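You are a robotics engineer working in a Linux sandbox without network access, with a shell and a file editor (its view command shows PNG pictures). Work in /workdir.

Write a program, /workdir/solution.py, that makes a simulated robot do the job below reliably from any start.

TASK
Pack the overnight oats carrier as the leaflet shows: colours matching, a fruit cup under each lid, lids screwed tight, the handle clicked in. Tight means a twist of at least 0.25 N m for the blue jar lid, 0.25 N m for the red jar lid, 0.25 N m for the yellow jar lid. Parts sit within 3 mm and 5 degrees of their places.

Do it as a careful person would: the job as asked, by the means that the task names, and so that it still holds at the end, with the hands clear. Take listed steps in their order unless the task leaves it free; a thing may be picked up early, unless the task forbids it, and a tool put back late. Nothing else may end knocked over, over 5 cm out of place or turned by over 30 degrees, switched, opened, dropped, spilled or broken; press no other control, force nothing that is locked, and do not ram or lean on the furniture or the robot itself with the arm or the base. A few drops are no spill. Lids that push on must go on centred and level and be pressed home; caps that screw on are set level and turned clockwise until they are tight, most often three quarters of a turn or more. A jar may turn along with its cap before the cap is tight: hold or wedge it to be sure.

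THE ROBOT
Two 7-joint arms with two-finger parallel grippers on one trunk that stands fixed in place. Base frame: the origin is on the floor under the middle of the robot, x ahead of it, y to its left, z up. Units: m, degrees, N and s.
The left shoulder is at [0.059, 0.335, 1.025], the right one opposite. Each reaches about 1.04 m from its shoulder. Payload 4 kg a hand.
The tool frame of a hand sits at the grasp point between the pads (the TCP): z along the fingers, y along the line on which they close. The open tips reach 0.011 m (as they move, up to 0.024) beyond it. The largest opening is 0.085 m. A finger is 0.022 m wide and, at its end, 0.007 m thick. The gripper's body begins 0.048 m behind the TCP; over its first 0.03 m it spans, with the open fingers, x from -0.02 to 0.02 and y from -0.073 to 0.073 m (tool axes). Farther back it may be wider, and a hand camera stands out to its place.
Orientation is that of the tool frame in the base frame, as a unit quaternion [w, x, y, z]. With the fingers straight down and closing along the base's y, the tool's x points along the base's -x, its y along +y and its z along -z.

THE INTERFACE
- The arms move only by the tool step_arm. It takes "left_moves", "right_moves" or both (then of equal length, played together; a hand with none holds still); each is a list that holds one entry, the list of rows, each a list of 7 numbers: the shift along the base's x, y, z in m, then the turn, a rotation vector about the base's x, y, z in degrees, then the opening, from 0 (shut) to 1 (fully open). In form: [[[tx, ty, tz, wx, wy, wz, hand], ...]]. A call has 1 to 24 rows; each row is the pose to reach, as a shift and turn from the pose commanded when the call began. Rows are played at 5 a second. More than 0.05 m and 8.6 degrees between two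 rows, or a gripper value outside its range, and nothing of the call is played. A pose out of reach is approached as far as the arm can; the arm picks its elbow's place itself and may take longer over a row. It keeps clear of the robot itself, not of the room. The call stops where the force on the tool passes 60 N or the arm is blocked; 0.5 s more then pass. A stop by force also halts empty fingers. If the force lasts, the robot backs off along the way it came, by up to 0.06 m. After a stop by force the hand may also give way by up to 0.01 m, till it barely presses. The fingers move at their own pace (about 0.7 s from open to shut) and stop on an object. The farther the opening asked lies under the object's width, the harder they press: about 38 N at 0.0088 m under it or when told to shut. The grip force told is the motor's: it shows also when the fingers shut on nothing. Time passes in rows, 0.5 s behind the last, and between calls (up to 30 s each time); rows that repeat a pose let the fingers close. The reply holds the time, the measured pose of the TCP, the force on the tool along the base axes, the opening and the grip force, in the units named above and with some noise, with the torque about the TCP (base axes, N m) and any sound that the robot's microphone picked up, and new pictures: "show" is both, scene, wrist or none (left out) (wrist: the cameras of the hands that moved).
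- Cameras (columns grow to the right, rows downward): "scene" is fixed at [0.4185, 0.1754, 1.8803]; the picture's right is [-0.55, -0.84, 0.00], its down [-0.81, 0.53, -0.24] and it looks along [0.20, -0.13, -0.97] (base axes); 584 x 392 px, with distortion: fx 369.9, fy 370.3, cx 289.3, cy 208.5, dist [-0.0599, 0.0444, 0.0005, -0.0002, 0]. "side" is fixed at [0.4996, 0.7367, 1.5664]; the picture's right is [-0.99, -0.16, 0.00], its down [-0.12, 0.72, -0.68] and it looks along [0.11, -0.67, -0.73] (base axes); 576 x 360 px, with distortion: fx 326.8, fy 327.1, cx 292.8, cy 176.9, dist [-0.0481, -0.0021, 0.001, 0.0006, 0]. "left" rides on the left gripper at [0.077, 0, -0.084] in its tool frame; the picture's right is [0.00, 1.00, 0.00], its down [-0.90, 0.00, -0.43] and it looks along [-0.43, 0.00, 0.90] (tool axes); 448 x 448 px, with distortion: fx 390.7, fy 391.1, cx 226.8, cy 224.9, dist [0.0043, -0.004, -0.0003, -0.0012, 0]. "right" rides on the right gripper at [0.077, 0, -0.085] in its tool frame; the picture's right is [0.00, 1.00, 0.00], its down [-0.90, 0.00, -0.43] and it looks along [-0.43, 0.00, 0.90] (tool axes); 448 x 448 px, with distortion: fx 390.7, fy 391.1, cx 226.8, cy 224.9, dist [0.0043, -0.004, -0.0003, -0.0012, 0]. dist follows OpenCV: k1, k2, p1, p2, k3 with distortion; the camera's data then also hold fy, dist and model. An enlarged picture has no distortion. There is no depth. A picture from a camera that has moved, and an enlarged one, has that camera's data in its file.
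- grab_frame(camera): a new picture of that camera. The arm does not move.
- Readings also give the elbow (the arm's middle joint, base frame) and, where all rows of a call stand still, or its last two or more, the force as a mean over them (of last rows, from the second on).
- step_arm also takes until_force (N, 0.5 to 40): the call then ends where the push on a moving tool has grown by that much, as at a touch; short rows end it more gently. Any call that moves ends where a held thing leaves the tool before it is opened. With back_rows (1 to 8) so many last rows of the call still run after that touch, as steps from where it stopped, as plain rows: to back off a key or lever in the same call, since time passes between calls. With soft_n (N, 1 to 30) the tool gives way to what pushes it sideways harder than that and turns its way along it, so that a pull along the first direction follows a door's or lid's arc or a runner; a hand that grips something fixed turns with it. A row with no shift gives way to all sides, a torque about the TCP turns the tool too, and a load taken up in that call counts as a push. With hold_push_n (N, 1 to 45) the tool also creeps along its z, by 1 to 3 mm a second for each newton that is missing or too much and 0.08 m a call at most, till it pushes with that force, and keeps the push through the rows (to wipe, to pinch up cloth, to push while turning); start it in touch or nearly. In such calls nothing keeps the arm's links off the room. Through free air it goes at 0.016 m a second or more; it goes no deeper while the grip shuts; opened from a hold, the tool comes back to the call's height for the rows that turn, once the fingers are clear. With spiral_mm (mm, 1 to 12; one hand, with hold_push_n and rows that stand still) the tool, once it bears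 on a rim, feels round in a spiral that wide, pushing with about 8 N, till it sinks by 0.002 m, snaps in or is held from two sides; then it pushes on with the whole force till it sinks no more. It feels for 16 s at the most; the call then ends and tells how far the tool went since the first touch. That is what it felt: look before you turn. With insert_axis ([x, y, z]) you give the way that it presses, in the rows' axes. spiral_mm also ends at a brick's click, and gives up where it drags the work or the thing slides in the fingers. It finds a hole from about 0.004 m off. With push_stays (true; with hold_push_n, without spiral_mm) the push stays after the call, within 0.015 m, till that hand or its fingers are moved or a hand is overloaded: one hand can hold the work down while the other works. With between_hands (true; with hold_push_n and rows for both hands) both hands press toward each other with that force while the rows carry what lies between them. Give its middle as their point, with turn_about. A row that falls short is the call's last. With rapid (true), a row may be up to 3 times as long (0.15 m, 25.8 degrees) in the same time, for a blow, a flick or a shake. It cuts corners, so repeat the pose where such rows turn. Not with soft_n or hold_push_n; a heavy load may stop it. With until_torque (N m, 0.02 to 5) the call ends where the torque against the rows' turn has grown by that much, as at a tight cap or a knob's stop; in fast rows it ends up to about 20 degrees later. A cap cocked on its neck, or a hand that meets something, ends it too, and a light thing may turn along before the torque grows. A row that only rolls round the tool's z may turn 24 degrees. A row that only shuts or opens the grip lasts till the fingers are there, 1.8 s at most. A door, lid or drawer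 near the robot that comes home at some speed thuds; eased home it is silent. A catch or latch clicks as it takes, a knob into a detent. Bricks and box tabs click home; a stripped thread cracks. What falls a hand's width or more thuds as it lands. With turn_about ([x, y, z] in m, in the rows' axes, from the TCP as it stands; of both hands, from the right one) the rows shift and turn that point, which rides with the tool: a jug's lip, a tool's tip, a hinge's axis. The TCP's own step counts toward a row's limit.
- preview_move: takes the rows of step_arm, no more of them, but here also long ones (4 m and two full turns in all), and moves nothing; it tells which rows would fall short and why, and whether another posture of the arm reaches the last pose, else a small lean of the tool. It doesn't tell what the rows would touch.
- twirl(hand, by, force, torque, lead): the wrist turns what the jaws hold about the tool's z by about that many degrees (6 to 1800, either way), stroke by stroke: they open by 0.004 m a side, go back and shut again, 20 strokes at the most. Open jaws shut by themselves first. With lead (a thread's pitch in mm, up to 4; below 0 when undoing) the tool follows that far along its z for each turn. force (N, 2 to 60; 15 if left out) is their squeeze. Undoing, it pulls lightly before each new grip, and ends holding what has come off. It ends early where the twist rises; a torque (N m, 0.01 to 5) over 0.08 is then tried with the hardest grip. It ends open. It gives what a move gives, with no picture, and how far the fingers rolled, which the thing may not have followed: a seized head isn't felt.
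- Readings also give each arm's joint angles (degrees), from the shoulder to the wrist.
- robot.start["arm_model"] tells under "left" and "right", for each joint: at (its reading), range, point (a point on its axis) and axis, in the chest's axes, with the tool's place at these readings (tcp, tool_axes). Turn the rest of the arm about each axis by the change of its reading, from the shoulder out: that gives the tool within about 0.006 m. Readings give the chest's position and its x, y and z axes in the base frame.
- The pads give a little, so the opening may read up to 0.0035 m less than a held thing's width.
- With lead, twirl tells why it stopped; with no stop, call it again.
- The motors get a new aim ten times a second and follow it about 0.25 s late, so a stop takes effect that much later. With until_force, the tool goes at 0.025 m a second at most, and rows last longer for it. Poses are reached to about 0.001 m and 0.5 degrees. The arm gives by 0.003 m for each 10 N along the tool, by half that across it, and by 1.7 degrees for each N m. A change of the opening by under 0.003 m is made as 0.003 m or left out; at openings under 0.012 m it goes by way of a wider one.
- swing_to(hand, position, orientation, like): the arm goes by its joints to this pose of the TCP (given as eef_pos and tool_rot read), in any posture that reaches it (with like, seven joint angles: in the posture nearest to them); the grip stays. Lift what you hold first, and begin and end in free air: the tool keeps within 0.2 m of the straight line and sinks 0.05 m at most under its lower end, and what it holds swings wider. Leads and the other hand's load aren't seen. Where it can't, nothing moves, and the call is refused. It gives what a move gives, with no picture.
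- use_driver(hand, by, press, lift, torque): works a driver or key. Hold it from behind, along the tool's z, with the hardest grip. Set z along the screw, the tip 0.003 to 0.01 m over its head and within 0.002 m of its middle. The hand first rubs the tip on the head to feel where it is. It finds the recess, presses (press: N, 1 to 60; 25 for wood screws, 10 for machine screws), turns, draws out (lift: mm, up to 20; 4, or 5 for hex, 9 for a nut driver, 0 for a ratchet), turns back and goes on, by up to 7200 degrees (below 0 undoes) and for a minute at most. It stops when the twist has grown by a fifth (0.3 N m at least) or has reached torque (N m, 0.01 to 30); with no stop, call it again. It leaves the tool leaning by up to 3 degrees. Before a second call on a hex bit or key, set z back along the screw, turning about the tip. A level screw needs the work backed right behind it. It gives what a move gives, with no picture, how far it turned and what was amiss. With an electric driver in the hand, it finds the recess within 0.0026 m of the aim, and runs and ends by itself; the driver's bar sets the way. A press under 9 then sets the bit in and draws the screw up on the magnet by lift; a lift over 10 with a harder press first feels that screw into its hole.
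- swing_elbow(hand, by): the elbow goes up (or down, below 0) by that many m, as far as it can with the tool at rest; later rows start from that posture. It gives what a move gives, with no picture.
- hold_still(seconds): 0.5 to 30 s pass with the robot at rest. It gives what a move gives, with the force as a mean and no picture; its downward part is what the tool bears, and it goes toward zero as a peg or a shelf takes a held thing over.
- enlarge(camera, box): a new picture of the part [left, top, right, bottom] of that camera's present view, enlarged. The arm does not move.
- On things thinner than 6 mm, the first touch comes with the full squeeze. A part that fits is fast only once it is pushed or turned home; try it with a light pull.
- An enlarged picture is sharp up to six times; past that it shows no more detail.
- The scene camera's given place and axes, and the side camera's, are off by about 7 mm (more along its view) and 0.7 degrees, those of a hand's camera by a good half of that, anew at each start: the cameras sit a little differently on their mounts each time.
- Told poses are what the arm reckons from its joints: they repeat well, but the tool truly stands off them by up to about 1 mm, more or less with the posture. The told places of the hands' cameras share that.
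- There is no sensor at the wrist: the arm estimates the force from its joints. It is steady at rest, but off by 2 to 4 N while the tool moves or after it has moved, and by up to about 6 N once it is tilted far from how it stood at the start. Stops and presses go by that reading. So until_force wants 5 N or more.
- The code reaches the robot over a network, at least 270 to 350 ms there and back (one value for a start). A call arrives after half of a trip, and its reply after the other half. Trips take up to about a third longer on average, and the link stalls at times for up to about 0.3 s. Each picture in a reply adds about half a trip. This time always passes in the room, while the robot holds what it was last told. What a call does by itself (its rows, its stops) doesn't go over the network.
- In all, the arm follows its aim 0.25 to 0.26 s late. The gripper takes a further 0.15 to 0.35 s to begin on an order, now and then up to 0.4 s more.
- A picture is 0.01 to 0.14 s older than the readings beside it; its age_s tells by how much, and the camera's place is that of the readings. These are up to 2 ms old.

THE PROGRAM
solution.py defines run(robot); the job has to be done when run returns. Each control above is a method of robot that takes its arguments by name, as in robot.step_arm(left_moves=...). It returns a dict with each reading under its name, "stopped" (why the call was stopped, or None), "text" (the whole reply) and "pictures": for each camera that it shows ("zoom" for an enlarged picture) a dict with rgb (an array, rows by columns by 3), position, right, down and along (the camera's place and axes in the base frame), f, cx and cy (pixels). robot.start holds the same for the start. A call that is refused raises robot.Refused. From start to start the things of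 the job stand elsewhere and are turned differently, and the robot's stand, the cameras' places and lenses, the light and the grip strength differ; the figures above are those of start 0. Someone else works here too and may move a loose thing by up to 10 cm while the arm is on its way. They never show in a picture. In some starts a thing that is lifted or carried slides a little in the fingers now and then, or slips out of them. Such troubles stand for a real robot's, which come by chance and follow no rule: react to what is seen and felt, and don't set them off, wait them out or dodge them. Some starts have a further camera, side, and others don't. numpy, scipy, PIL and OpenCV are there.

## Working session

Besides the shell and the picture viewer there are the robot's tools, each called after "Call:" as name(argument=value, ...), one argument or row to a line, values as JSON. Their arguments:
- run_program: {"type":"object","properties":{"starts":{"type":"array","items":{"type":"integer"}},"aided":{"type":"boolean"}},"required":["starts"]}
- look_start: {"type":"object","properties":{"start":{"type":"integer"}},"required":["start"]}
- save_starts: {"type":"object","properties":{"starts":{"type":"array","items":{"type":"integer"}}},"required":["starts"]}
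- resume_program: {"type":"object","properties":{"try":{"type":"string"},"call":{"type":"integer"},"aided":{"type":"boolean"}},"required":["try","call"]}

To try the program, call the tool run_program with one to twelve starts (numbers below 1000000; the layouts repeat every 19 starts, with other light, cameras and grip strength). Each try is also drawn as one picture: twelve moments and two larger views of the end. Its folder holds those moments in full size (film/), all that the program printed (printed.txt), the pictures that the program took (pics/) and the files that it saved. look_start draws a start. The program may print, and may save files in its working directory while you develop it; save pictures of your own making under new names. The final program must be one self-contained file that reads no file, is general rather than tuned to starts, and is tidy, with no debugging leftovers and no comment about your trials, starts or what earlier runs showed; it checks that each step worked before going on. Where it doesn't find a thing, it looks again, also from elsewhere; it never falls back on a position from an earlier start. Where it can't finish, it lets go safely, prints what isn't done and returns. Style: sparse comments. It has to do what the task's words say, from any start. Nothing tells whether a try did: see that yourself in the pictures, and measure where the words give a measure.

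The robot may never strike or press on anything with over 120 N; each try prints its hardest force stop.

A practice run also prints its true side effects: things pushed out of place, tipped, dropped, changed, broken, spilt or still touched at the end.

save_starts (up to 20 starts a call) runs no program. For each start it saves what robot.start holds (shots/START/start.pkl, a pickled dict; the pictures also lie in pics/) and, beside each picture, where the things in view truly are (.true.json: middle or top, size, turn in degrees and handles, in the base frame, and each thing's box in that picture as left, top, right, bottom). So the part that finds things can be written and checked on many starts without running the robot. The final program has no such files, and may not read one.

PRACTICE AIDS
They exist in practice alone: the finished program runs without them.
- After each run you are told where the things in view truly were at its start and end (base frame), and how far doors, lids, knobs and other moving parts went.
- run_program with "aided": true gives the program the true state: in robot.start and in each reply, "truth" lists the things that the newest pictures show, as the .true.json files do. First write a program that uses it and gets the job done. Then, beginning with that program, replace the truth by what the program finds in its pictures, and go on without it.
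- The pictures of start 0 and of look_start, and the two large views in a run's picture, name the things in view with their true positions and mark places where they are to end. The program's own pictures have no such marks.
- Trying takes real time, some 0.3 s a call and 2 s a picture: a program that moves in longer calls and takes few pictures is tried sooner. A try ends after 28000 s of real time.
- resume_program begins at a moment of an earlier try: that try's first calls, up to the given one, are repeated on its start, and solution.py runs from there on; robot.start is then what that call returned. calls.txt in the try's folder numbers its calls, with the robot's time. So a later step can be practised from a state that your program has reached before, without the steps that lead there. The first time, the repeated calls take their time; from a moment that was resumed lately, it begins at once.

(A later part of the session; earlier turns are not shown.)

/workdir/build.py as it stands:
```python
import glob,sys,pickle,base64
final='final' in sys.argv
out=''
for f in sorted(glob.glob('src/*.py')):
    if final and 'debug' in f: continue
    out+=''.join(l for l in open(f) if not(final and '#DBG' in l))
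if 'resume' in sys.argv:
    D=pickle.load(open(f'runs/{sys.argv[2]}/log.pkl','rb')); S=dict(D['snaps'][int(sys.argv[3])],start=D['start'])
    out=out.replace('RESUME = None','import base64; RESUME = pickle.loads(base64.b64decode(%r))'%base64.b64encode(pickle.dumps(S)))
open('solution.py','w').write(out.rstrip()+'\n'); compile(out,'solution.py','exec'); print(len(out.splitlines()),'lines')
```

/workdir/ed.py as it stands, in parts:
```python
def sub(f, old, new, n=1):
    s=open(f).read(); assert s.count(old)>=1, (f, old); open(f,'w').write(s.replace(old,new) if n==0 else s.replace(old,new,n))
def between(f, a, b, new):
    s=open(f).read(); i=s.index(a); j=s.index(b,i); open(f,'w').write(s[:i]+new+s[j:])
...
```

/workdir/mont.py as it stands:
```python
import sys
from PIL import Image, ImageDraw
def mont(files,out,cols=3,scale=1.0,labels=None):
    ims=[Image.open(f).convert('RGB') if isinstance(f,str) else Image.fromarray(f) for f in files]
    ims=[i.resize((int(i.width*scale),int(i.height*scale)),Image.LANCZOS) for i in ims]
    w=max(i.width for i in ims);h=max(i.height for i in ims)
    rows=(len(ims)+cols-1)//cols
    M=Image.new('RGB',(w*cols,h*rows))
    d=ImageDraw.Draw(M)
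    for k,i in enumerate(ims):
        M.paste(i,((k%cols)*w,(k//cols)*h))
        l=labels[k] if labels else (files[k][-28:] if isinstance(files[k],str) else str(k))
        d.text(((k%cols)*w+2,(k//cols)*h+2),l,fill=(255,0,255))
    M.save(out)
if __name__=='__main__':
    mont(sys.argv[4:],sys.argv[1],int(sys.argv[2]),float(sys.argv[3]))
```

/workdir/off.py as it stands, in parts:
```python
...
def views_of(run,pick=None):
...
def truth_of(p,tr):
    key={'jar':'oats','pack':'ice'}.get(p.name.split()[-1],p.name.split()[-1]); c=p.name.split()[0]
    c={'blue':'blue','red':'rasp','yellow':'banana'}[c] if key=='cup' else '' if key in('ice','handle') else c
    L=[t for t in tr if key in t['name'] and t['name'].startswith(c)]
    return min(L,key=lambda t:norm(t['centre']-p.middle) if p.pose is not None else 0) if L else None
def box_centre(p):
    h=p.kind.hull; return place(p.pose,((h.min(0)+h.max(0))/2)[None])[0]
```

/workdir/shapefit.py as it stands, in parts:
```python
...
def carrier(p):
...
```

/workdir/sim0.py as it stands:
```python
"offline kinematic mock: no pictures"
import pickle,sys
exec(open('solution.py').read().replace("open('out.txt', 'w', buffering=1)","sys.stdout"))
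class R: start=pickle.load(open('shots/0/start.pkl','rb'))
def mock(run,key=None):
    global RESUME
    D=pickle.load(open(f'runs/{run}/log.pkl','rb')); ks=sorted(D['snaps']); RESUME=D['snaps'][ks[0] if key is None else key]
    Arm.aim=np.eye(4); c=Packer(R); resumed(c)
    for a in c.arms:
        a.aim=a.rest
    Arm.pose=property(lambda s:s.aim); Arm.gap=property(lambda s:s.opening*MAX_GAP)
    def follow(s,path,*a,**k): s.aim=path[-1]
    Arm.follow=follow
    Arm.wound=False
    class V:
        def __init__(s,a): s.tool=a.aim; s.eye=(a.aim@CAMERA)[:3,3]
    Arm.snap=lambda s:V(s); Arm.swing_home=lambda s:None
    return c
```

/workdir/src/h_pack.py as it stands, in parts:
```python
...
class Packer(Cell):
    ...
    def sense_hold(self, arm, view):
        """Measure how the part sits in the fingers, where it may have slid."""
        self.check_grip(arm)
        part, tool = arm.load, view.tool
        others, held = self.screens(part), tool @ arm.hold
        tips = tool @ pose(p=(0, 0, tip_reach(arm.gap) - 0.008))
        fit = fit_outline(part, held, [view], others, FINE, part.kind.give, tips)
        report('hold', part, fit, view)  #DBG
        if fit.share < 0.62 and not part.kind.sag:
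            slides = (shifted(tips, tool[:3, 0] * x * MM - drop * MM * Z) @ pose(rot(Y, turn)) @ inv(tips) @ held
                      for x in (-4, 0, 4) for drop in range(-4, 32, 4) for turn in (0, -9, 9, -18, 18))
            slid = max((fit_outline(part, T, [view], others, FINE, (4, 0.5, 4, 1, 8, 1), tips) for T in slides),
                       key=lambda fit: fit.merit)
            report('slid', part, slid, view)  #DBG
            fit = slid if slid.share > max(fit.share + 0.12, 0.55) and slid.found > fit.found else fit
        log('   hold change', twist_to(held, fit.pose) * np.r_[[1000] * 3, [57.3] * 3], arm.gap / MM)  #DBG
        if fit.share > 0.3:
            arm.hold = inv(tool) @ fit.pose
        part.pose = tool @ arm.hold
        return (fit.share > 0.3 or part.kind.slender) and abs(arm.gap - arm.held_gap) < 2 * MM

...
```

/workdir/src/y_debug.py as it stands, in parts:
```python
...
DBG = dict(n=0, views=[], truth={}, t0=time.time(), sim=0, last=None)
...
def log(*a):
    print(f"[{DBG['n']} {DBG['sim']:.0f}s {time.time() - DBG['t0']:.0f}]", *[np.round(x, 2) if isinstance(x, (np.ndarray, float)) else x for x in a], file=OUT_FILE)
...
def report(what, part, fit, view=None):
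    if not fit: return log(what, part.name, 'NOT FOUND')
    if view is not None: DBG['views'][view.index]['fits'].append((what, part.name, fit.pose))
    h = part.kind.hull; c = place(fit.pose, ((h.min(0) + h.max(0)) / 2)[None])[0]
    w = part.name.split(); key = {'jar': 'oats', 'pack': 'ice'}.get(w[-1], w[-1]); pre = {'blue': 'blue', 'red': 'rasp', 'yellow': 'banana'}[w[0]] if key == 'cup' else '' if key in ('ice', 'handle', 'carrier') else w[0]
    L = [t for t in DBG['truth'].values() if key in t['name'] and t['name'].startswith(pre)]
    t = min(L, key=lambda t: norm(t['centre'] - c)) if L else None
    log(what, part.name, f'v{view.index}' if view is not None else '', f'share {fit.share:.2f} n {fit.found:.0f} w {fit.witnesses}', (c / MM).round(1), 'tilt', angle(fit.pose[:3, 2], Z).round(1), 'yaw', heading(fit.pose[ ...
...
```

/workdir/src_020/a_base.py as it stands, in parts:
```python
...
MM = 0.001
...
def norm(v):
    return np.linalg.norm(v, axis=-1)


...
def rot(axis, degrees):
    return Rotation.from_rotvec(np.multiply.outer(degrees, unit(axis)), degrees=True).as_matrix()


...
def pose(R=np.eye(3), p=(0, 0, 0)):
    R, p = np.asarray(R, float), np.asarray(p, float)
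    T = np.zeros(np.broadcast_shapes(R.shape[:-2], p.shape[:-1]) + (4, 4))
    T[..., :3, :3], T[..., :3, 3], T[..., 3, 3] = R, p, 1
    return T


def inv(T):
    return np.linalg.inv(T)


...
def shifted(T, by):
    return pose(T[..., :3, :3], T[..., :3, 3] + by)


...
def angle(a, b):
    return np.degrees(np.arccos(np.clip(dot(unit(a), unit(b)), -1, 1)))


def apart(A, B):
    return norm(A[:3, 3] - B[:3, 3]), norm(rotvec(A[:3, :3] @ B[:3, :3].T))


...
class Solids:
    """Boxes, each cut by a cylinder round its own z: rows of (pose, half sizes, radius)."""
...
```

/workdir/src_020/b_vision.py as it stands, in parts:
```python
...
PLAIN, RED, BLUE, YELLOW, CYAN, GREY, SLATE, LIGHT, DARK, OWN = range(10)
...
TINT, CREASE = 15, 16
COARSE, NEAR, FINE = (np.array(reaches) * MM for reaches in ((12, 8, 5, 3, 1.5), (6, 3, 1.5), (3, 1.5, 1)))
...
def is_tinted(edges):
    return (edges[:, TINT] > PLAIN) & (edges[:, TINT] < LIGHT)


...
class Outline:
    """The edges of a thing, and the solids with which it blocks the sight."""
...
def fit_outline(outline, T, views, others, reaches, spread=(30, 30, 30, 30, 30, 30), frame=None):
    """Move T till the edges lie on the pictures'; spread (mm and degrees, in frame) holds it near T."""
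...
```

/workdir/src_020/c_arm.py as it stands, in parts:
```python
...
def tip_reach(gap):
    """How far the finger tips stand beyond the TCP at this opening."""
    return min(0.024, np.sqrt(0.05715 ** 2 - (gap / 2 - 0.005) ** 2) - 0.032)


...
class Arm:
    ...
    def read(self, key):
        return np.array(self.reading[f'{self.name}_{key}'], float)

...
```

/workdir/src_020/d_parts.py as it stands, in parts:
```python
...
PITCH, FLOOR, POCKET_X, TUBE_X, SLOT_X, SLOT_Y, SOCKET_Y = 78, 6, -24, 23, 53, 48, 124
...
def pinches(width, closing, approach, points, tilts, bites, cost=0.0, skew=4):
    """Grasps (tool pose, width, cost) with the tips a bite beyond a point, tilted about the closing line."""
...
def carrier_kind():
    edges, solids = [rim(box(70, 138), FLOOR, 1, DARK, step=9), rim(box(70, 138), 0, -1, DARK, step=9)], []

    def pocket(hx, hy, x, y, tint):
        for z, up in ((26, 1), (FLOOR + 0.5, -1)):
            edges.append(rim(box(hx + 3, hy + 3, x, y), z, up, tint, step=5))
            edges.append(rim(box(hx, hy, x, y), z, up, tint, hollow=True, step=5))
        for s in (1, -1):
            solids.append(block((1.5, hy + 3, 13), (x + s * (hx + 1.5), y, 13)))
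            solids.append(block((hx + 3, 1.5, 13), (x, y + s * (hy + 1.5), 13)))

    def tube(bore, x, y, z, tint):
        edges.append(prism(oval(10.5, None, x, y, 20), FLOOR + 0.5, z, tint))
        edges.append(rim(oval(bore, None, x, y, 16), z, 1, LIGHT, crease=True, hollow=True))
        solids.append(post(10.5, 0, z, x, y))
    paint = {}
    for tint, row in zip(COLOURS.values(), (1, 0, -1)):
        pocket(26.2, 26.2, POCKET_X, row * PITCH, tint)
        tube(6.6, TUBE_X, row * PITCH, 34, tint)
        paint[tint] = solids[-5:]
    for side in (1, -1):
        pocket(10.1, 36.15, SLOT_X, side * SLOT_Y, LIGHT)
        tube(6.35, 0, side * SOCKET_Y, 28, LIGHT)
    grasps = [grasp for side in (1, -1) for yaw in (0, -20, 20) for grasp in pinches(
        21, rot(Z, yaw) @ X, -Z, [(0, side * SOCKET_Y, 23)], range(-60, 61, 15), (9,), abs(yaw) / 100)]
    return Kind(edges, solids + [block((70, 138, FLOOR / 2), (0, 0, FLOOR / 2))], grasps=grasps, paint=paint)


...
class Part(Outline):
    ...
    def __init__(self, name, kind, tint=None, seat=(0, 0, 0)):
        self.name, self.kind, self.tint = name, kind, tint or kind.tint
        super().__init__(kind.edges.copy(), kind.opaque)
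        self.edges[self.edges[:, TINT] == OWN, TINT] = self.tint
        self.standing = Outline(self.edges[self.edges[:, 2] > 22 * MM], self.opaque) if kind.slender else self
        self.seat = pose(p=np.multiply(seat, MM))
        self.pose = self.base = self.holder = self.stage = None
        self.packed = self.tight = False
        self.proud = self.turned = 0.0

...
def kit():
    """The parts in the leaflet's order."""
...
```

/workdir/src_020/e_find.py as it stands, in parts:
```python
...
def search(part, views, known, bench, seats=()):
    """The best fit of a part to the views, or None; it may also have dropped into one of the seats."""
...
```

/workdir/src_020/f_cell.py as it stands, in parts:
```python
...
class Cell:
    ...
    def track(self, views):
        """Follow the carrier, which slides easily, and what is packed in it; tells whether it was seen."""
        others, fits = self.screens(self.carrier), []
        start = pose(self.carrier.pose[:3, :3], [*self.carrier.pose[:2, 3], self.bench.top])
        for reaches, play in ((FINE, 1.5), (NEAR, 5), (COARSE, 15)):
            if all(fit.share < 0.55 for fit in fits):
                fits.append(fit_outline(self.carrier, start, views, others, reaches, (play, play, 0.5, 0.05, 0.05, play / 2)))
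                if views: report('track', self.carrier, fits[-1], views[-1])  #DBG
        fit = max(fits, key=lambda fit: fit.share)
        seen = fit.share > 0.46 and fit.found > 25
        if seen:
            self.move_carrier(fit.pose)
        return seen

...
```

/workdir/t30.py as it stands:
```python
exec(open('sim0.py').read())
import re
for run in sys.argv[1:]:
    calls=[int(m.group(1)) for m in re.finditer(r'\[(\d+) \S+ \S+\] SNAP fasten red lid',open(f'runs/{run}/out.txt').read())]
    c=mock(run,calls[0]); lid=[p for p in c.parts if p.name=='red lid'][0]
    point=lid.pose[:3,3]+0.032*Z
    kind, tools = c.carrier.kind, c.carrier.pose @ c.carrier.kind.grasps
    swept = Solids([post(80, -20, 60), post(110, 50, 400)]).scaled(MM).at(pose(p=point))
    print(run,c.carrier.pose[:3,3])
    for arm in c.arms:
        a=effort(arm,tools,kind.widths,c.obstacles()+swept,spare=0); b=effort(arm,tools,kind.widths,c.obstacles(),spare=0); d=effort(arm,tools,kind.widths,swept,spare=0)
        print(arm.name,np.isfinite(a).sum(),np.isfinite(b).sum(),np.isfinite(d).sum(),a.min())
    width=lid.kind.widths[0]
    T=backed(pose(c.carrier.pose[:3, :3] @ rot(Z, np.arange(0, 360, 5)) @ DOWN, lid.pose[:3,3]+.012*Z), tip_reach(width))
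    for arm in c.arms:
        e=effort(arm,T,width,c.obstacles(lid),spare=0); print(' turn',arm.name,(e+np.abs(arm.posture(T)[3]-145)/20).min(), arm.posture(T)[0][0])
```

View /workdir/v/a.png

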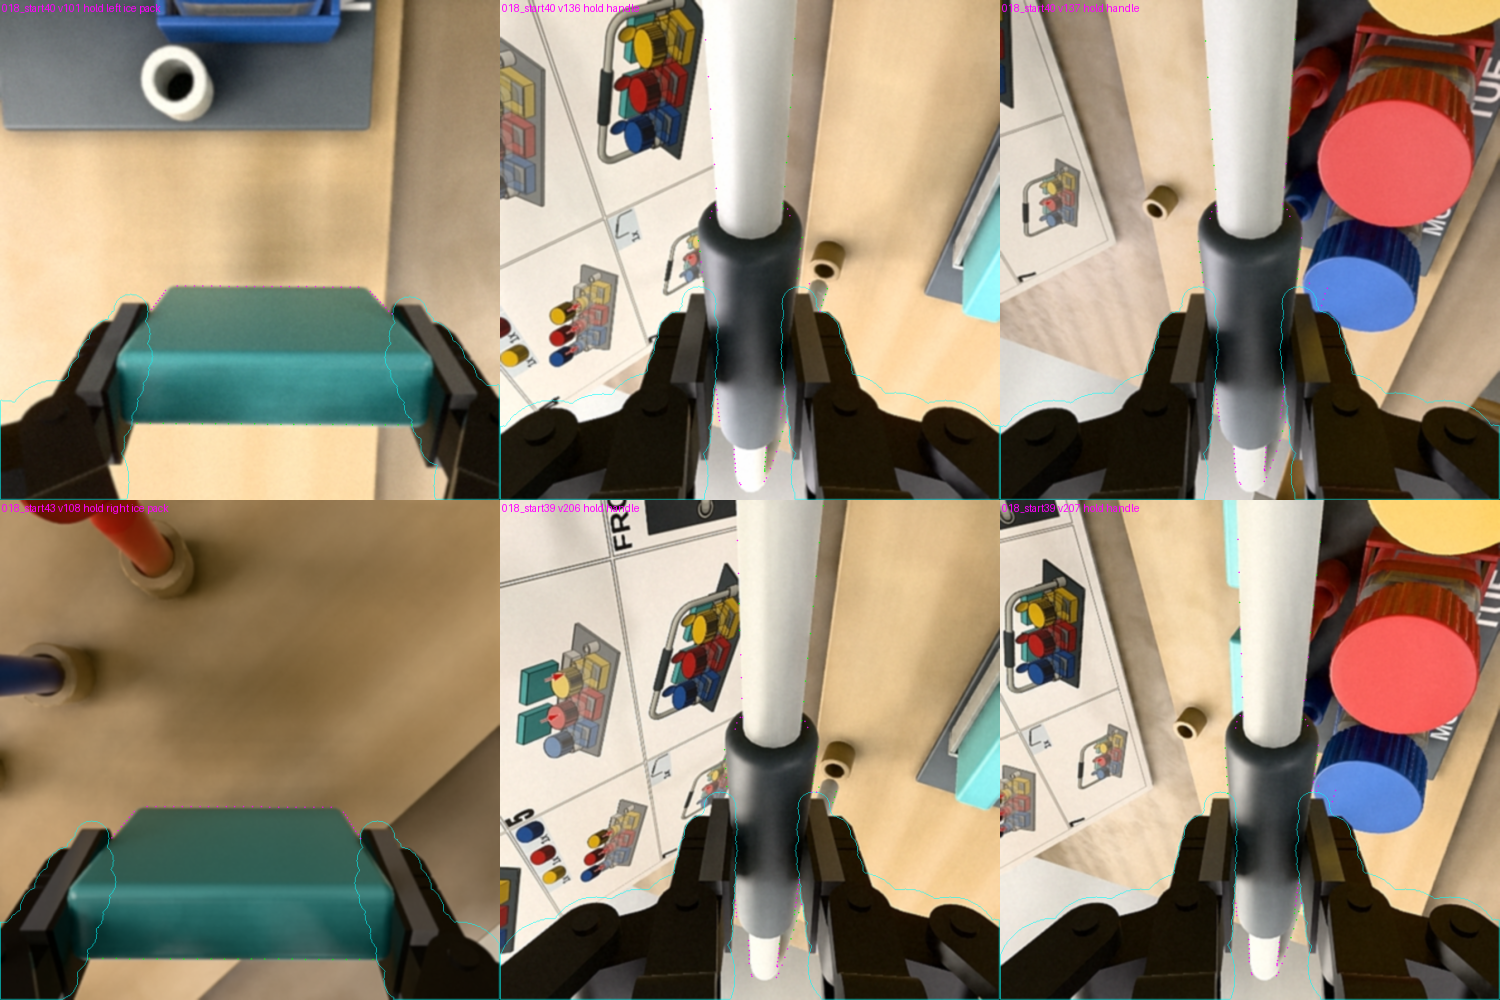

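```bash
cd /workdir && cat ed.py && python3 - <<'E'
from ed import *
sub(D,"""        self.standing = Outline(""","""        self.bare = Outline(self.edges.copy(), self.opaque)
        self.bare.edges[is_tinted(self.edges), TINT] = PLAIN
        self.standing = Outline(""")
sub(H,"""            fit = slid if slid.share > max(fit.share + 0.12, 0.55) and slid.found > fit.found else fit
""","""            # Glare may wash the colour out of a face, so the bare edges decide.
            old, new = (fit_outline(part.bare, T, [view], others, FINE, part.kind.give, tips) for T in (held, slid.pose))
            log('   bare', old.share, new.share)  #DBG
            if slid.share > 0.55 and new.share > old.share + 0.1:
                fit = slid
            elif old.share > 0.75:
                fit = old
""")
sub(D,"""    grasps = [grasp for side in (1, -1) for yaw in (0, -20, 20) for grasp in pinches(
        21, rot(Z, yaw) @ X, -Z, [(0, side * SOCKET_Y, 23)], range(-60, 61, 15), (9,), abs(yaw) / 100)]""","""    grasps = [grasp for side in (1, -1) for yaw in range(-20, 21, 5) for grasp in pinches(
        21, rot(Z, yaw) @ X, -Z, [(0, side * SOCKET_Y, 23)], side * np.arange(-45, 6, 2.5), (9,), abs(yaw) / 100)]""")
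E
cat > t33.py <<'E'
from off import *
import re
K={p.name:p for p in kit()}
for f in sorted(glob.glob('runs/01[6789]_*/out.txt')+glob.glob('runs/020_*/out.txt')):
    run=f.split('/')[1]; L=open(f).read().split('\n'); ev=[]
    for a,b in zip(L,L[1:]):
        m=re.search(r'slid (.*) v(\d+) share (\S+)',b)
        if m and 'spoon' not in b and 'handle' not in b: ev.append((int(m.group(2)),m.group(1),a,b))
    if not ev: continue
    V=views_of(run,[e[0] for e in ev])[0]
    for i,name,a,b in ev:
        v=V[i]; p=K[name]; T=[T for w,n,T in v.log['fits'] if w=='hold'][-1]; U=[T for w,n,T in v.log['fits'] if w=='slid'][-1]
        tips=v.tool@pose(p=(0,0,tip_reach(v.gap)-.008))
        f1,f2=(fit_outline(p.bare,S,[v],Solids([]),FINE,p.kind.give,tips) for S in (T,U))
        g=lambda s:(float(re.search(r'share (\S+)',s).group(1)),norm(np.array(re.search(r'err \[(.*?)\]',s).group(1).split(),float)) if 'err' in s else -1)
        (s1,e1),(s2,e2)=g(a),g(b)
        print(run,i,name,f'hold {s1} err {e1:.1f} bare {f1.share:.2f} moved {apart(f1.pose,T)[0]/MM:.1f},{apart(f1.pose,T)[1]:.1f} | slid {s2} err {e2:.1f} bare {f2.share:.2f}','SLID' if s2>.55 and f2.share>f1.share+.1 else 'BARE' if f1.share>.75 else '')
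E
python3 t33.py; python3 build.py; python3 t30.py 020_start84 020_start86 020_start77 018_start39 018_start41 018_start45 018_start46 018_start56 018_start40 | grep -v turn
```

```text
def sub(f, old, new, n=1):
    s=open(f).read(); assert s.count(old)>=1, (f, old); open(f,'w').write(s.replace(old,new) if n==0 else s.replace(old,new,n))
def between(f, a, b, new):
    s=open(f).read(); i=s.index(a); j=s.index(b,i); open(f,'w').write(s[:i]+new+s[j:])
A,B,C,D,E,F,G,H,YD,ZR=['src/'+n+'.py' for n in 'a_base b_vision c_arm d_parts e_find f_cell g_plan h_pack y_debug z_run'.split()]
017_start0 117 right ice pack hold 0.31 err 21.2 bare 0.36 moved 0.4,0.2 | slid 0.94 err 2.3 bare 0.88 SLID
017_start23 75 blue lid hold 0.59 err 1.2 bare 0.86 moved 0.3,0.2 | slid 0.61 err 1.2 bare 0.86 BARE
017_start23 76 blue lid hold 0.58 err 1.3 bare 0.86 moved 0.3,0.1 | slid 0.6 err 1.4 bare 0.86 BARE
017_start23 100 yellow lid hold 0.5 err 1.3 bare 0.81 moved 0.8,1.1 | slid 0.85 err 1.0 bare 0.86 BARE
017_start26 42 yellow jar hold 0.26 err 31.9 bare 0.52 moved 0.1,0.2 | slid 0.9 err 1.3 bare 0.88 SLID
017_start28 42 yellow jar hold 0.26 err 30.6 bare 0.53 moved 1.2,0.4 | slid 0.49 err 9.2 bare 0.74 
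017_start28 43 yellow jar hold 0.27 err 30.9 bare 0.55 moved 1.2,0.5 | slid 0.54 err 7.2 bare 0.75 
017_start28 44 yellow jar hold 0.25 err 30.6 bare 0.55 moved 1.1,0.4 | slid 0.52 err 5.6 bare 0.77 
017_start28 116 left ice pack hold 0.33 err 1.0 bare 0.89 moved 0.8,0.1 | slid 0.33 err 0.9 bare 0.89 BARE
017_start29 38 red jar hold 0.58 err 0.5 bare 0.67 moved 1.3,1.4 | slid 0.78 err 6.7 bare 0.74 
017_start29 101 yellow lid hold 0.62 err 1.7 bare 0.85 moved 0.1,0.1 | slid 0.65 err 1.8 bare 0.87 BARE
017_start29 118 right ice pack hold 0.57 err 0.9 bare 0.87 moved 0.7,0.2 | slid 0.62 err 3.8 bare 0.86 BARE
017_start3 40 yellow jar hold 0.37 err 5.8 bare 0.57 moved 0.3,0.4 | slid 0.92 err 0.2 bare 0.90 SLID
017_start3 99 left ice pack hold 0.46 err 20.9 bare 0.64 moved 1.3,0.6 | slid 0.94 err 1.2 bare 0.86 SLID
017_start6 37 yellow jar hold 0.47 err 1.8 bare 0.90 moved 1.2,1.8 | slid 0.93 err 0.8 bare 0.91 BARE
017_start6 49 red cup hold 0.35 err 1.7 bare 0.48 moved 0.3,0.2 | slid 0.6 err 1.1 bare 0.62 SLID
017_start6 50 red cup hold 0.54 err 1.4 bare 0.60 moved 0.2,0.1 | slid 0.57 err 3.2 bare 0.57 
018_start39 116 yellow jar hold 0.49 err 1.0 bare 0.85 moved 0.1,0.1 | slid 0.5 err 3.0 bare 0.85 BARE
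018_start40 101 left ice pack hold 0.34 err 0.5 bare 0.86 moved 0.7,0.1 | slid 0.35 err 2.7 bare 0.49 BARE
018_start40 112 right ice pack hold 0.33 err 1.3 bare 0.89 moved 0.4,0.3 | slid 0.38 err 6.7 bare 0.38 BARE
018_start41 34 red jar hold 0.35 err 6.5 bare 0.56 moved 0.0,0.5 | slid 0.88 err 0.6 bare 0.87 SLID
018_start43 108 right ice pack hold 0.33 err 0.6 bare 0.87 moved 0.8,0.3 | slid 0.36 err 3.7 bare 0.33 BARE
018_start47 33 blue jar hold 0.21 err 28.1 bare 0.26 moved 0.8,0.9 | slid 0.93 err 5.0 bare 0.93 SLID
018_start49 98 left ice pack hold 0.6 err 0.9 bare 0.75 moved 0.1,0.3 | slid 0.65 err 1.1 bare 0.77 BARE
018_start50 85 yellow lid hold 0.62 err 1.4 bare 0.88 moved 0.3,0.1 | slid 0.63 err 1.4 bare 0.87 BARE
018_start53 69 blue lid hold 0.58 err 1.6 bare 0.88 moved 0.3,0.0 | slid 0.58 err 1.6 bare 0.88 BARE
018_start53 70 blue lid hold 0.57 err 1.8 bare 0.86 moved 0.3,0.1 | slid 0.58 err 1.8 bare 0.86 BARE
018_start53 71 blue lid hold 0.57 err 2.0 bare 0.89 moved 0.3,0.1 | slid 0.58 err 2.0 bare 0.89 BARE
018_start55 111 left ice pack hold 0.61 err 0.8 bare 0.60 moved 0.2,0.1 | slid 0.62 err 0.9 bare 0.61 
018_start55 112 left ice pack hold 0.6 err 1.1 bare 0.62 moved 0.2,0.1 | slid 0.61 err 1.3 bare 0.62 
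018_start56 76 red lid hold 0.61 err 1.6 bare 0.86 moved 0.0,0.1 | slid 0.62 err 1.6 bare 0.84 BARE
019_start57 211 blue cup hold 0.53 err 1.2 bare 0.76 moved 0.2,0.1 | slid 0.71 err 0.9 bare 0.81 BARE
019_start57 214 blue cup hold 0.52 err 1.5 bare 0.86 moved 0.2,0.0 | slid 0.66 err 1.3 bare 0.73 BARE
019_start57 529 left ice pack hold 0.33 err 0.8 bare 0.89 moved 0.5,0.0 | slid 0.36 err 1.4 bare 0.89 BARE
019_start60 216 red jar hold 0.19 err 18.0 bare 0.25 moved 1.4,0.5 | slid 0.49 err 11.6 bare 0.60 
019_start60 217 red jar hold 0.18 err 18.4 bare 0.27 moved 0.1,0.1 | slid 0.49 err 12.2 bare 0.61 
019_start60 218 red jar hold 0.17 err 18.4 bare 0.27 moved 0.1,0.1 | slid 0.47 err 13.6 bare 0.57 
019_start60 230 red jar hold 0.35 err 13.4 bare 0.37 moved 0.1,0.1 | slid 0.47 err 10.5 bare 0.59 
019_start60 231 red jar hold 0.33 err 13.4 bare 0.34 moved 0.1,0.1 | slid 0.46 err 9.9 bare 0.54 
019_start60 232 red jar hold 0.3 err 12.8 bare 0.30 moved 0.1,0.1 | slid 0.36 err 13.4 bare 0.42 
019_start60 297 right ice pack hold 0.15 err 9.4 bare 0.61 moved 1.0,0.8 | slid 0.83 err 1.3 bare 0.88 SLID
020_start80 121 yellow lid hold 0.57 err 0.9 bare 0.87 moved 0.2,0.0 | slid 0.59 err 0.9 bare 0.87 BARE
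020_start84 114 right ice pack hold 0.62 err 1.0 bare 0.88 moved 0.1,0.1 | slid 0.85 err 5.0 bare 0.83 BARE
020_start84 123 right ice pack hold 0.59 err 1.1 bare 0.89 moved 0.2,0.2 | slid 0.85 err 5.4 bare 0.82 BARE
020_start84 126 right ice pack hold 0.53 err 5.9 bare 0.79 moved 0.6,0.8 | slid 0.91 err 2.0 bare 0.89 SLID
020_start86 70 red cup hold 0.55 err 0.4 bare 0.62 moved 0.2,0.2 | slid 0.92 err 0.5 bare 0.92 SLID
020_start86 112 red lid hold 0.61 err 0.9 bare 0.88 moved 0.2,0.1 | slid 0.62 err 0.9 bare 0.88 BARE
020_start86 113 red lid hold 0.61 err 1.1 bare 0.88 moved 0.2,0.0 | slid 0.63 err 1.1 bare 0.88 BARE
020_start86 130 yellow lid hold 0.54 err 1.0 bare 0.67 moved 0.1,0.1 | slid 0.56 err 0.9 bare 0.67 
020_start86 142 right ice pack hold 0.6 err 1.0 bare 0.89 moved 0.6,0.2 | slid 0.65 err 2.6 bare 0.86 BARE
020_start90 126 right ice pack hold 0.06 err 31.2 bare 0.28 moved 0.6,0.2 | slid 0.67 err 8.0 bare 0.82 SLID
2005 lines
020_start84 [0.66 0.1  0.75]
left 84 270 84 0.800027631915304
right 6 139 84 0.8360482490621698
020_start86 [0.66 0.1  0.75]
left 66 252 84 0.8003807212895103
right 7 141 84 0.8359444828736964
020_start77 [ 0.66 -0.05  0.75]
left 6 110 84 1.2342608019140122
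right 8 143 84 0.7998770373475995
018_start39 [ 0.66 -0.05  0.75]
left 8 114 84 1.2016574919078125
right 7 142 84 0.7998770373476083
018_start41 [0.66 0.1  0.75]
left 84 270 84 0.7998770373466468
right 7 138 84 0.839608270509971
018_start45 [0.66 0.1  0.75]
left 84 270 84 0.800383202127838
right 7 141 84 0.8361207012266194
018_start46 [0.66 0.1  0.75]
left 84 272 84 0.7998773205828289
right 9 147 84 0.8290412975602095
018_start56 [0.66 0.1  0.75]
left 84 270 84 0.8001710417040697
right 7 142 84 0.838711320623323
018_start40 [ 0.66 -0.    0.75]
left 84 220 84 0.7999323091866017
right 8 143 84 0.7998770373480689
```

```bash
cd /workdir && cat > t34.py <<'E'
from off import *
K={p.name:p for p in kit()}
for run,i,name in (('017_start28',42,'yellow jar'),('019_start60',216,'red jar'),('019_start60',230,'red jar'),('019_start60',232,'red jar'),('020_start90',126,'right ice pack'),('017_start6',49,'red cup'),('018_start55',111,'left ice pack'),('020_start86',130,'yellow lid'),('017_start29',38,'red jar')):
    v=views_of(run,[i])[0][i]; p=K[name]; held=[T for w,n,T in v.log['fits'] if w=='hold'][-1]; tool=v.tool
    tips=tool@pose(p=(0,0,tip_reach(v.gap)-.008)); t=time.time()
    slides=[(turn,shifted(tips, tool[:3, 0] * x * MM - drop * MM * Z) @ pose(rot(Y, turn)) @ inv(tips) @ held) for x in (-4, 0, 4) for drop in range(-4, 32, 4) for turn in range(-72,73,9)]
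    fits=sorted(((fit_outline(p, T, [v], Solids([]), FINE, (4, 0.5, 4, 1, 8, 1), tips),turn) for turn,T in slides),key=lambda f:-f[0].merit)
    p.pose=fits[0][0].pose; tr=truth_of(p,v.log['truth'])
    print(run,i,round(time.time()-t,1),[(round(f.share,2),turn,round(angle(f.pose[:3,2],Z))) for f,turn in fits[:4]],'truth tilt',tr['tilt'],(box_centre(p)-tr['centre'])/MM)
E
python3 t34.py
```

```text
017_start28 42 1.9 [(np.float64(0.65), -63, 23), (np.float64(0.65), -72, 20), (np.float64(0.65), -63, 24), (np.float64(0.64), -72, 21)] truth tilt 65 [11.63  0.8   3.99]
019_start60 216 2.0 [(np.float64(0.68), 72, 68), (np.float64(0.7), 63, 64), (np.float64(0.7), 54, 62), (np.float64(0.7), 63, 64)] truth tilt 54 [ 4.92  0.65 -4.81]
019_start60 230 1.9 [(np.float64(0.92), -54, 47), (np.float64(0.82), -45, 46), (np.float64(0.79), -72, 69), (np.float64(0.76), -72, 65)] truth tilt 47 [ 0.24  0.34 -0.63]
019_start60 232 2.0 [(np.float64(0.93), -54, 48), (np.float64(0.93), -45, 48), (np.float64(0.84), -72, 67), (np.float64(0.7), -36, 43)] truth tilt 48 [-0.05  1.32 -0.14]
020_start90 126 1.8 [(np.float64(0.68), -9, 4), (np.float64(0.67), 0, 3), (np.float64(0.67), -9, 3), (np.float64(0.67), -9, 3)] truth tilt 1 [ 3.17 -3.28 12.  ]
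017_start6 49 2.0 [(np.float64(0.65), -45, 31), (np.float64(0.63), -54, 43), (np.float64(0.61), -27, 14), (np.float64(0.6), -18, 12)] truth tilt 1 [-1.14  2.28 -2.09]
018_start55 111 1.8 [(np.float64(0.62), 9, 67), (np.float64(0.62), -9, 67), (np.float64(0.62), 9, 67), (np.float64(0.62), -9, 67)] truth tilt 67 [-0.1  -0.63 -0.01]
020_start86 130 1.8 [(np.float64(0.45), 0, 1), (np.float64(0.45), 9, 1), (np.float64(0.45), 0, 1), (np.float64(0.45), 9, 1)] truth tilt 0 [ 0.38 -0.63  0.67]
017_start29 38 1.9 [(np.float64(0.85), -36, 51), (np.float64(0.8), -27, 50), (np.float64(0.8), -18, 47), (np.float64(0.8), -9, 34)] truth tilt 27 [-1.25  0.74  7.79]
```

```bash
cd /workdir && python3 - <<'E'
from ed import *
sub(H,"return (fit.share > 0.3 or part.kind.slender)","return (fit.share > 0.42 or part.kind.slender)")
between(F,"        start = pose(self.carrier.pose[:3, :3], [*self","        fit = max(fits, key=lambda fit: fit.share)\n        seen","""        for reaches, play, turn in ((FINE, 1.5, 0), (NEAR, 5, 0), (COARSE, 15, 0), (COARSE, 15, -12), (COARSE, 15, 12)):
            if all(fit.share < 0.55 for fit in fits):
                start = pose(rot(Z, turn) @ self.carrier.pose[:3, :3], [*self.carrier.pose[:2, 3], self.bench.top])
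                fits.append(fit_outline(self.carrier, start, views, others, reaches, (play, play, 0.5, 0.05, 0.05, play / 2)))
                if views: report('track', self.carrier, fits[-1], views[-1])  #DBG
""")
E
python3 build.py; cat > t35.py <<'E'
exec(open('sim0.py').read())
import off
for grp in ((88,89),(90,91),(92,93)):
    c=mock('020_start84',259); V=[v for v in off.views_of('020_start84',grp)[0] if v]; DBG['views']={v.index:dict(fits=[]) for v in V}
    print(c.track(V))
E
python3 t35.py
for s in 91 77 86; do grep -n "TROUBLE\|OUTCOME\|INDUCED" runs/020_start$s/out.txt | grep -v "induced\|no place" | cut -c1-150; done
```

```text
2005 lines
[259 0s 1] track carrier v89 share 0.14 n 82 w 0 [661.   99.2 770.6] tilt 0.0 yaw -0.3
[259 0s 1] track carrier v89 share 0.16 n 88 w 0 [661.2  98.9 770.5] tilt 0.0 yaw -2.0
[259 0s 1] track carrier v89 share 0.24 n 135 w 0 [663.   96.6 770.5] tilt 0.0 yaw -8.0
[259 0s 1] track carrier v89 share 0.74 n 415 w 2 [663.9  93.4 770.9] tilt 0.0 yaw -13.1
True
[259 0s 2] track carrier v91 share 0.14 n 82 w 0 [661.1  99.  770.5] tilt 0.0 yaw -0.4
[259 0s 2] track carrier v91 share 0.16 n 96 w 0 [661.9  99.6 770.5] tilt 0.0 yaw -1.9
[259 0s 2] track carrier v91 share 0.23 n 136 w 0 [663.3  98.3 770.5] tilt 0.0 yaw -6.6
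[259 0s 2] track carrier v91 share 0.74 n 436 w 2 [663.9  93.5 770.7] tilt 0.0 yaw -13.2
True
[259 0s 3] track carrier v93 share 0.13 n 80 w 0 [661.3  99.4 770.6] tilt 0.0 yaw -0.1
[259 0s 3] track carrier v93 share 0.17 n 98 w 0 [661.2  99.7 770.6] tilt 0.0 yaw -1.9
[259 0s 4] track carrier v93 share 0.22 n 131 w 0 [663.4  97.8 770.5] tilt 0.0 yaw -7.3
[259 0s 4] track carrier v93 share 0.74 n 429 w 2 [663.9  93.4 770.7] tilt 0.0 yaw -13.2
True
66:[64 154s 349] OUTCOME yellow jar ok 19
96:[84 215s 504] OUTCOME red jar ok 20
125:[103 261s 616] OUTCOME blue jar ok 19
137:[115 288s 676] TROUBLE yellow cup it could not be lifted
167:[135 344s 814] OUTCOME yellow cup ok 32
185:[148 374s 882] INDUCED red cup 0.51 [628.07 239.44 788.81]
226:[176 430s 1022] OUTCOME red cup ok 41
262:[198 482s 1152] OUTCOME blue cup ok 22
320:[249 631s 1769] OUTCOME blue lid ok 51
377:[298 765s 2334] OUTCOME red lid ok 49
434:[347 900s 2886] OUTCOME yellow lid ok 49
462:[366 944s 2999] OUTCOME left ice pack ok 19
490:[385 987s 3109] OUTCOME right ice pack ok 19
519:[404 1027s 3217] OUTCOME blue spoon ok 19
548:[425 1078s 3346] OUTCOME red spoon ok 21
577:[445 1125s 3466] OUTCOME yellow spoon ok 20
594:[458 1157s 3545] INDUCED handle 0.58 [720.89  51.26 909.94]
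618:[478 1216s 3684] TROUBLE handle it could not be lifted
641:[487 1236s 3746] OUTCOME handle FAILED 42
55:[59 146s 310] INDUCED yellow jar 0.72 [658.03 365.98 804.16]
100:[94 234s 535] OUTCOME yellow jar ok 49
118:[108 270s 616] INDUCED red jar 0.45 [616.88 399.47 798.8 ]
180:[156 381s 892] OUTCOME red jar ok 62
208:[173 416s 988] OUTCOME blue jar ok 17
225:[187 454s 1079] INDUCED yellow cup 0.74 [617.66  15.41 858.9 ]
262:[213 513s 1214] OUTCOME yellow cup ok 40
292:[234 564s 1331] OUTCOME red cup ok 21
309:[248 601s 1409] INDUCED blue cup 0.32 [728.77 144.75 788.55]
326:[264 633s 1480] TROUBLE blue cup it is not in the hand
356:[287 699s 1645] OUTCOME blue cup ok 53
413:[337 843s 2221] OUTCOME blue lid ok 50
430:[351 881s 2296] INDUCED red lid 0.67 [ 694.31 -151.47  867.94]
515:[419 1070s 2889] OUTCOME red lid ok 82
572:[468 1202s 3439] OUTCOME yellow lid ok 49
589:[483 1240s 3522] INDUCED left ice pack 0.2 [680.   125.9  803.01]
623:[510 1293s 3647] OUTCOME left ice pack ok 42
651:[529 1336s 3756] OUTCOME right ice pack ok 19
668:[541 1365s 3826] INDUCED blue spoon 0.47 [ 745.4  -166.1   863.06]
704:[567 1417s 3963] OUTCOME blue spoon ok 38
733:[586 1458s 4079] OUTCOME red spoon ok 19
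766:[612 1522s 4224] OUTCOME yellow spoon ok 26
783:[624 1546s 4283] INDUCED handle 0.11 [788.3  -52.3  924.31]
883:[783 1971s 5119] OUTCOME handle FAILED 171
56:[59 148s 304] INDUCED yellow jar 0.22 [588.88 378.81 849.9 ]
113:[101 245s 542] OUTCOME yellow jar ok 56
151:[129 314s 704] OUTCOME red jar ok 28
202:[164 392s 902] OUTCOME blue jar ok 35
231:[183 438s 1017] OUTCOME yellow cup ok 19
261:[203 491s 1140] OUTCOME red cup ok 20
290:[222 537s 1240] OUTCOME blue cup ok 19
307:[238 587s 1359] INDUCED blue lid 0.72 [641.32   9.04 872.15]
418:[332 851s 2228] OUTCOME blue lid ok 110
479:[377 981s 2643] OUTCOME red lid ok 45
497:[391 1023s 2737] INDUCED yellow lid 0.3 [765.07 -57.83 878.38]
561:[446 1160s 3299] OUTCOME yellow lid ok 69
579:[461 1206s 3397] INDUCED right ice pack 0.55 [687.14 -49.51 803.61]
614:[488 1264s 3550] OUTCOME right ice pack ok 42
642:[508 1312s 3673] OUTCOME left ice pack ok 20
671:[528 1360s 3794] OUTCOME blue spoon ok 20
700:[549 1414s 3924] OUTCOME red spoon ok 21
729:[569 1461s 4043] OUTCOME yellow spoon ok 20
746:[582 1491s 4115] INDUCED handle 0.33 [766.72 101.08 925.23]
777:[599 1533s 4214] OUTCOME handle FAILED 30
```

```bash
cd /workdir && cat > lr.sh <<'E'
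sed -n "$2p" runs/$1/out.txt | grep -v "  aim " | sed 's/stopped in row/row/; s/(right hand)//; s/(left hand)//; s/^\[\([0-9]*\) [0-9]*s [0-9]*\] */\1 /; s/  */ /g; s/step_arm //' | grep -v -E "${3:-register}" | cut -c1-170
E
chmod +x lr.sh; ./lr.sh 020_start91 126,145; echo; ./lr.sh 020_start77 309,335; echo; ./lr.sh 020_start86 307,385 "track|align|hold change|tight or"
```

```text
103 SNAP pack yellow cup
108 inspect yellow cup v40 share 0.72 n 158 w 2 [707.5 445.5 767.7] tilt 0.0 yaw 3.6 err [ 0.5 -0.5 0.7] 0
108 seated 479.1 -61.14 0.0
108 plan yellow cup left spare 1 target 0 of 1 cost 0.4 pick 0.07 g 0.02 [-6.31 0. 38.31] 15.0
110 pick yellow cup v41 share 0.79 n 90 w 1 [707.6 445.5 767.6] tilt 0.1 yaw 68.6 err [ 0.6 -0.5 0.6] 0
111 left {'until_force': 9} F [ 0. -1.6 2. ] T [ 0.01 0.25 -0.03] gap 51.8 
112 gripped 44.5 16.4 [ 0. -1.7 2.1]
113 left {'until_force': 20} F [ 0.4 -0.9 -1.3] T [ 0.01 0.37 -0.11] gap 40.0 row 5 : the held thing left the tool
115 TROUBLE yellow cup it could not be lifted
115 SNAP pack yellow cup
121 moved? yellow cup 0.17 206.0
121 locate yellow cup share 0.79 n 174 w 2 [705.2 447.1 767.4] tilt 0.0 yaw 113.4 err [ 1.2 -0.9 0.4] 0
121 seated 480.36 -61.4 0.0
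121 plan yellow cup left spare 1 target 0 of 1 cost 0.54 pick 0.07 g 0.0 [-6.31 0. 36.81] 15.0

248 INDUCED blue cup 0.32 [728.77 144.75 788.55]
248 TROUBLE blue cup induced: the held thing left the tool
250 locate blue cup NOT FOUND
256 locate blue cup share 0.76 n 234 w 3 [729. 143.8 767.6] tilt 0.6 yaw -24.6 err [-0. -0.2 0.6] 0
256 SNAP pack blue cup
260 inspect blue cup v90 share 0.82 n 182 w 2 [729. 143.6 766.6] tilt 0.0 yaw -15.5 err [-0. -0.4 -0.4] 0
260 seated 146.89 -61.68 0.0
260 plan blue cup left spare 1 target 0 of 1 cost 0.51 pick 0.1 g 0.0 [-6.31 0. 36.81] 15.0
262 pick blue cup v91 share 0.74 n 84 w 1 [729.2 144.1 766.5] tilt 0.1 yaw 34.5 err [ 0.2 0.1 -0.5] 0
263 left {'until_force': 9} F [-1. -0.4 1. ] T [ 0.18 0.01 -0.03] gap 52.0 
264 gripped 40.8 0.1 [-0.9 -0.2 1.2]
264 TROUBLE blue cup it is not in the hand
266 SNAP pack blue cup
272 moved? blue cup 0.0 217.0
272 locate blue cup share 0.77 n 173 w 2 [775.6 223.8 766.2] tilt 0.0 yaw 27.3 err [ 0.6 -0.2 -0.8] 0
272 seated 238.98 -62.04 0.0
272 plan blue cup left spare 1 target 0 of 1 cost 0.73 pick 0.22 g 0.02 [-6.31 0. 38.31] 15.0
275 pick blue cup v94 share 0.89 n 100 w 1 [775.6 223.4 766.3] tilt 0.3 yaw -52.7 err [ 0.6 -0.6 -0.7] 0

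238 INDUCED blue lid 0.72 [641.32 9.04 872.15]
238 TROUBLE blue lid induced: the held thing left the tool
240 right {} F [-0.3 -1. -0.6] T [0.1 0.3 0. ] gap 64.0 right hand out of reach, approached as far as the arm can: row 4 (row 4: joint 4 at its end (1 is at the shoulder)
240 locate blue lid NOT FOUND
247 locate blue lid share 0.94 n 276 w 3 [663.8 -71.6 768.6] tilt 180.0 yaw 17.3 err [-0.2 0.4 0.6] 180
247 SNAP pack blue lid
253 inspect blue lid v87 share 0.93 n 186 w 2 [663.6 -72.3 768.6] tilt 180.0 yaw 26.3 err [-0.4 -0.3 0.6] 180
253 seated 252.09 -33.05 180.0
253 plan blue lid left spare 1 target 0 of 51 cost inf pick inf g 1.5 [-7.85 0. 7.15] 135.0
253 plan blue lid left spare 0.5 target 0 of 51 cost inf pick inf g 1.5 [-7.85 0. 7.15] 135.0
253 rescue blue lid right 0.5 1596 0.11 58.0 [-3.26 0.68 -0.48] [ 0.21 -0.04 0.98]
255 pick blue lid v88 share 0.96 n 104 w 1 [663.1 -72.5 768. ] tilt 179.9 yaw 26.3 err [-0.9 -0.5 -0. ] 180
256 right {'until_force': 9} F [-0.3 0.3 -0.2] T [-0.08 0.08 0.03] gap 64.7 
257 gripped 56.6 18.0 [-0.4 0.4 -0.1]
258 right {'until_force': 20} F [-0.5 0.7 0.2] T [ 0.01 -0.02 0.17] gap 56.6 
258 resting place 10.56 [ 630.05 -180.35 782.98] 180.0
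259 hold blue lid v89 share 0.95 n 76 w 1 [663.5 -72.1 806.3] tilt 179.2 yaw 26.4 err [-0.5 -0.1 0.3] 180
262 hold blue lid v90 share 0.89 n 71 w 1 [ 630. -180. 777.6] tilt 179.4 yaw -44.7 err [ 0. -0. -0.4] 180
263 right {'until_force': 7} F [-0.6 -1.7 3.5] T [0.11 0.2 0.26] gap 55.8 
263 descent blue lid left 0.26 xy [0.35 0.24]
265 SNAP pack blue lid
270 inspect blue lid v92 share 0.95 n 191 w 2 [ 630.7 -180.3 768.7] tilt 180.0 yaw -48.8 err [-0.3 -0.3 0.7] 180
270 seated 358.68 -33.0 180.0
270 plan blue lid right spare 1 target 9 of 51 cost 7.33 pick 1.63 g 0.0 [-7.85 0. 7.15] 135.0
272 pick blue lid v93 share 0.93 n 94 w 1 [ 630.5 -179.9 768.7] tilt 179.8 yaw 101.2 err [-0.5 0.1 0.7] 180
273 right {'until_force': 9} F [-0.4 -0.8 0.6] T [0.04 0.13 0.03] gap 64.0 
274 gripped 56.9 18.4 [-0.8 -0.9 0.5]
275 right {'until_force': 20} F [-1.2 0.2 -0.5] T [ 0.12 0.2 -0.22] gap 56.9 
276 hold blue lid v94 share 0.93 n 63 w 1 [ 630.9 -180.3 806.5] tilt 179.4 yaw 101.1 err [-0.1 -0.3 0.5] 180
280 hold blue lid v95 share 0.75 n 50 w 1 [ 630.1 -180. 793.8] tilt 90.9 yaw -96.2 err [ 0.1 -1. 1.8] 92
281 right {'until_force': 7} F [-0.9 -0.2 5.9] T [-0.05 0.53 0.22] gap 56.2 
281 descent blue lid left 1.2 xy [0.06 0.12]
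283 SNAP pack blue lid
288 inspect blue lid v97 share 0.93 n 170 w 2 [ 630.2 -180.5 783.1] tilt 90.0 yaw 90.7 err [ 0.2 -0.5 0.1] 90
288 seated 373.45 -33.1 90.0
288 plan blue lid left spare 1 target 0 of 1 cost 1.63 pick 0.67 g 0.13 [-13.5 0. 22.85] 45.0
291 pick blue lid v98 share 0.95 n 82 w 1 [ 629.7 -180.2 782.5] tilt 90.2 yaw -90.5 err [-0.3 -0.2 -0.5] 90
292 left {'until_force': 9} F [-0.3 2.8 -1.1] T [-0.41 -0.09 -0.08] gap 64.4 
293 gripped 56.6 18.4 [-0.4 2.9 -0.9]
294 left {'until_force': 20} F [-1.3 1.8 -2.6] T [-0.32 -0.05 -0.19] gap 56.6 
295 hold blue lid v99 share 0.93 n 51 w 1 [ 629.6 -180.5 821.3] tilt 89.8 yaw 82.0 err [-0.4 0.5 0.3] 90
299 base blue jar v100 share 0.89 n 64 w 1 [636.8 176.9 794.8] tilt 0.1 yaw 0.2 err [-0.2 -0.1 -0.2] 0
299 hold blue lid v100 share 0.73 n 40 w 1 [636.7 178. 868.2] tilt 0.2 yaw -90.1 err [-0.3 -0. 0.2] 0
300 left {'until_force': 7} F [-1.4 2.4 2. ] T [-0.31 -0.12 0.15] gap 56.6 row 20 : touch
300 descent blue lid left 5.04 xy [0.41 0.13]
```

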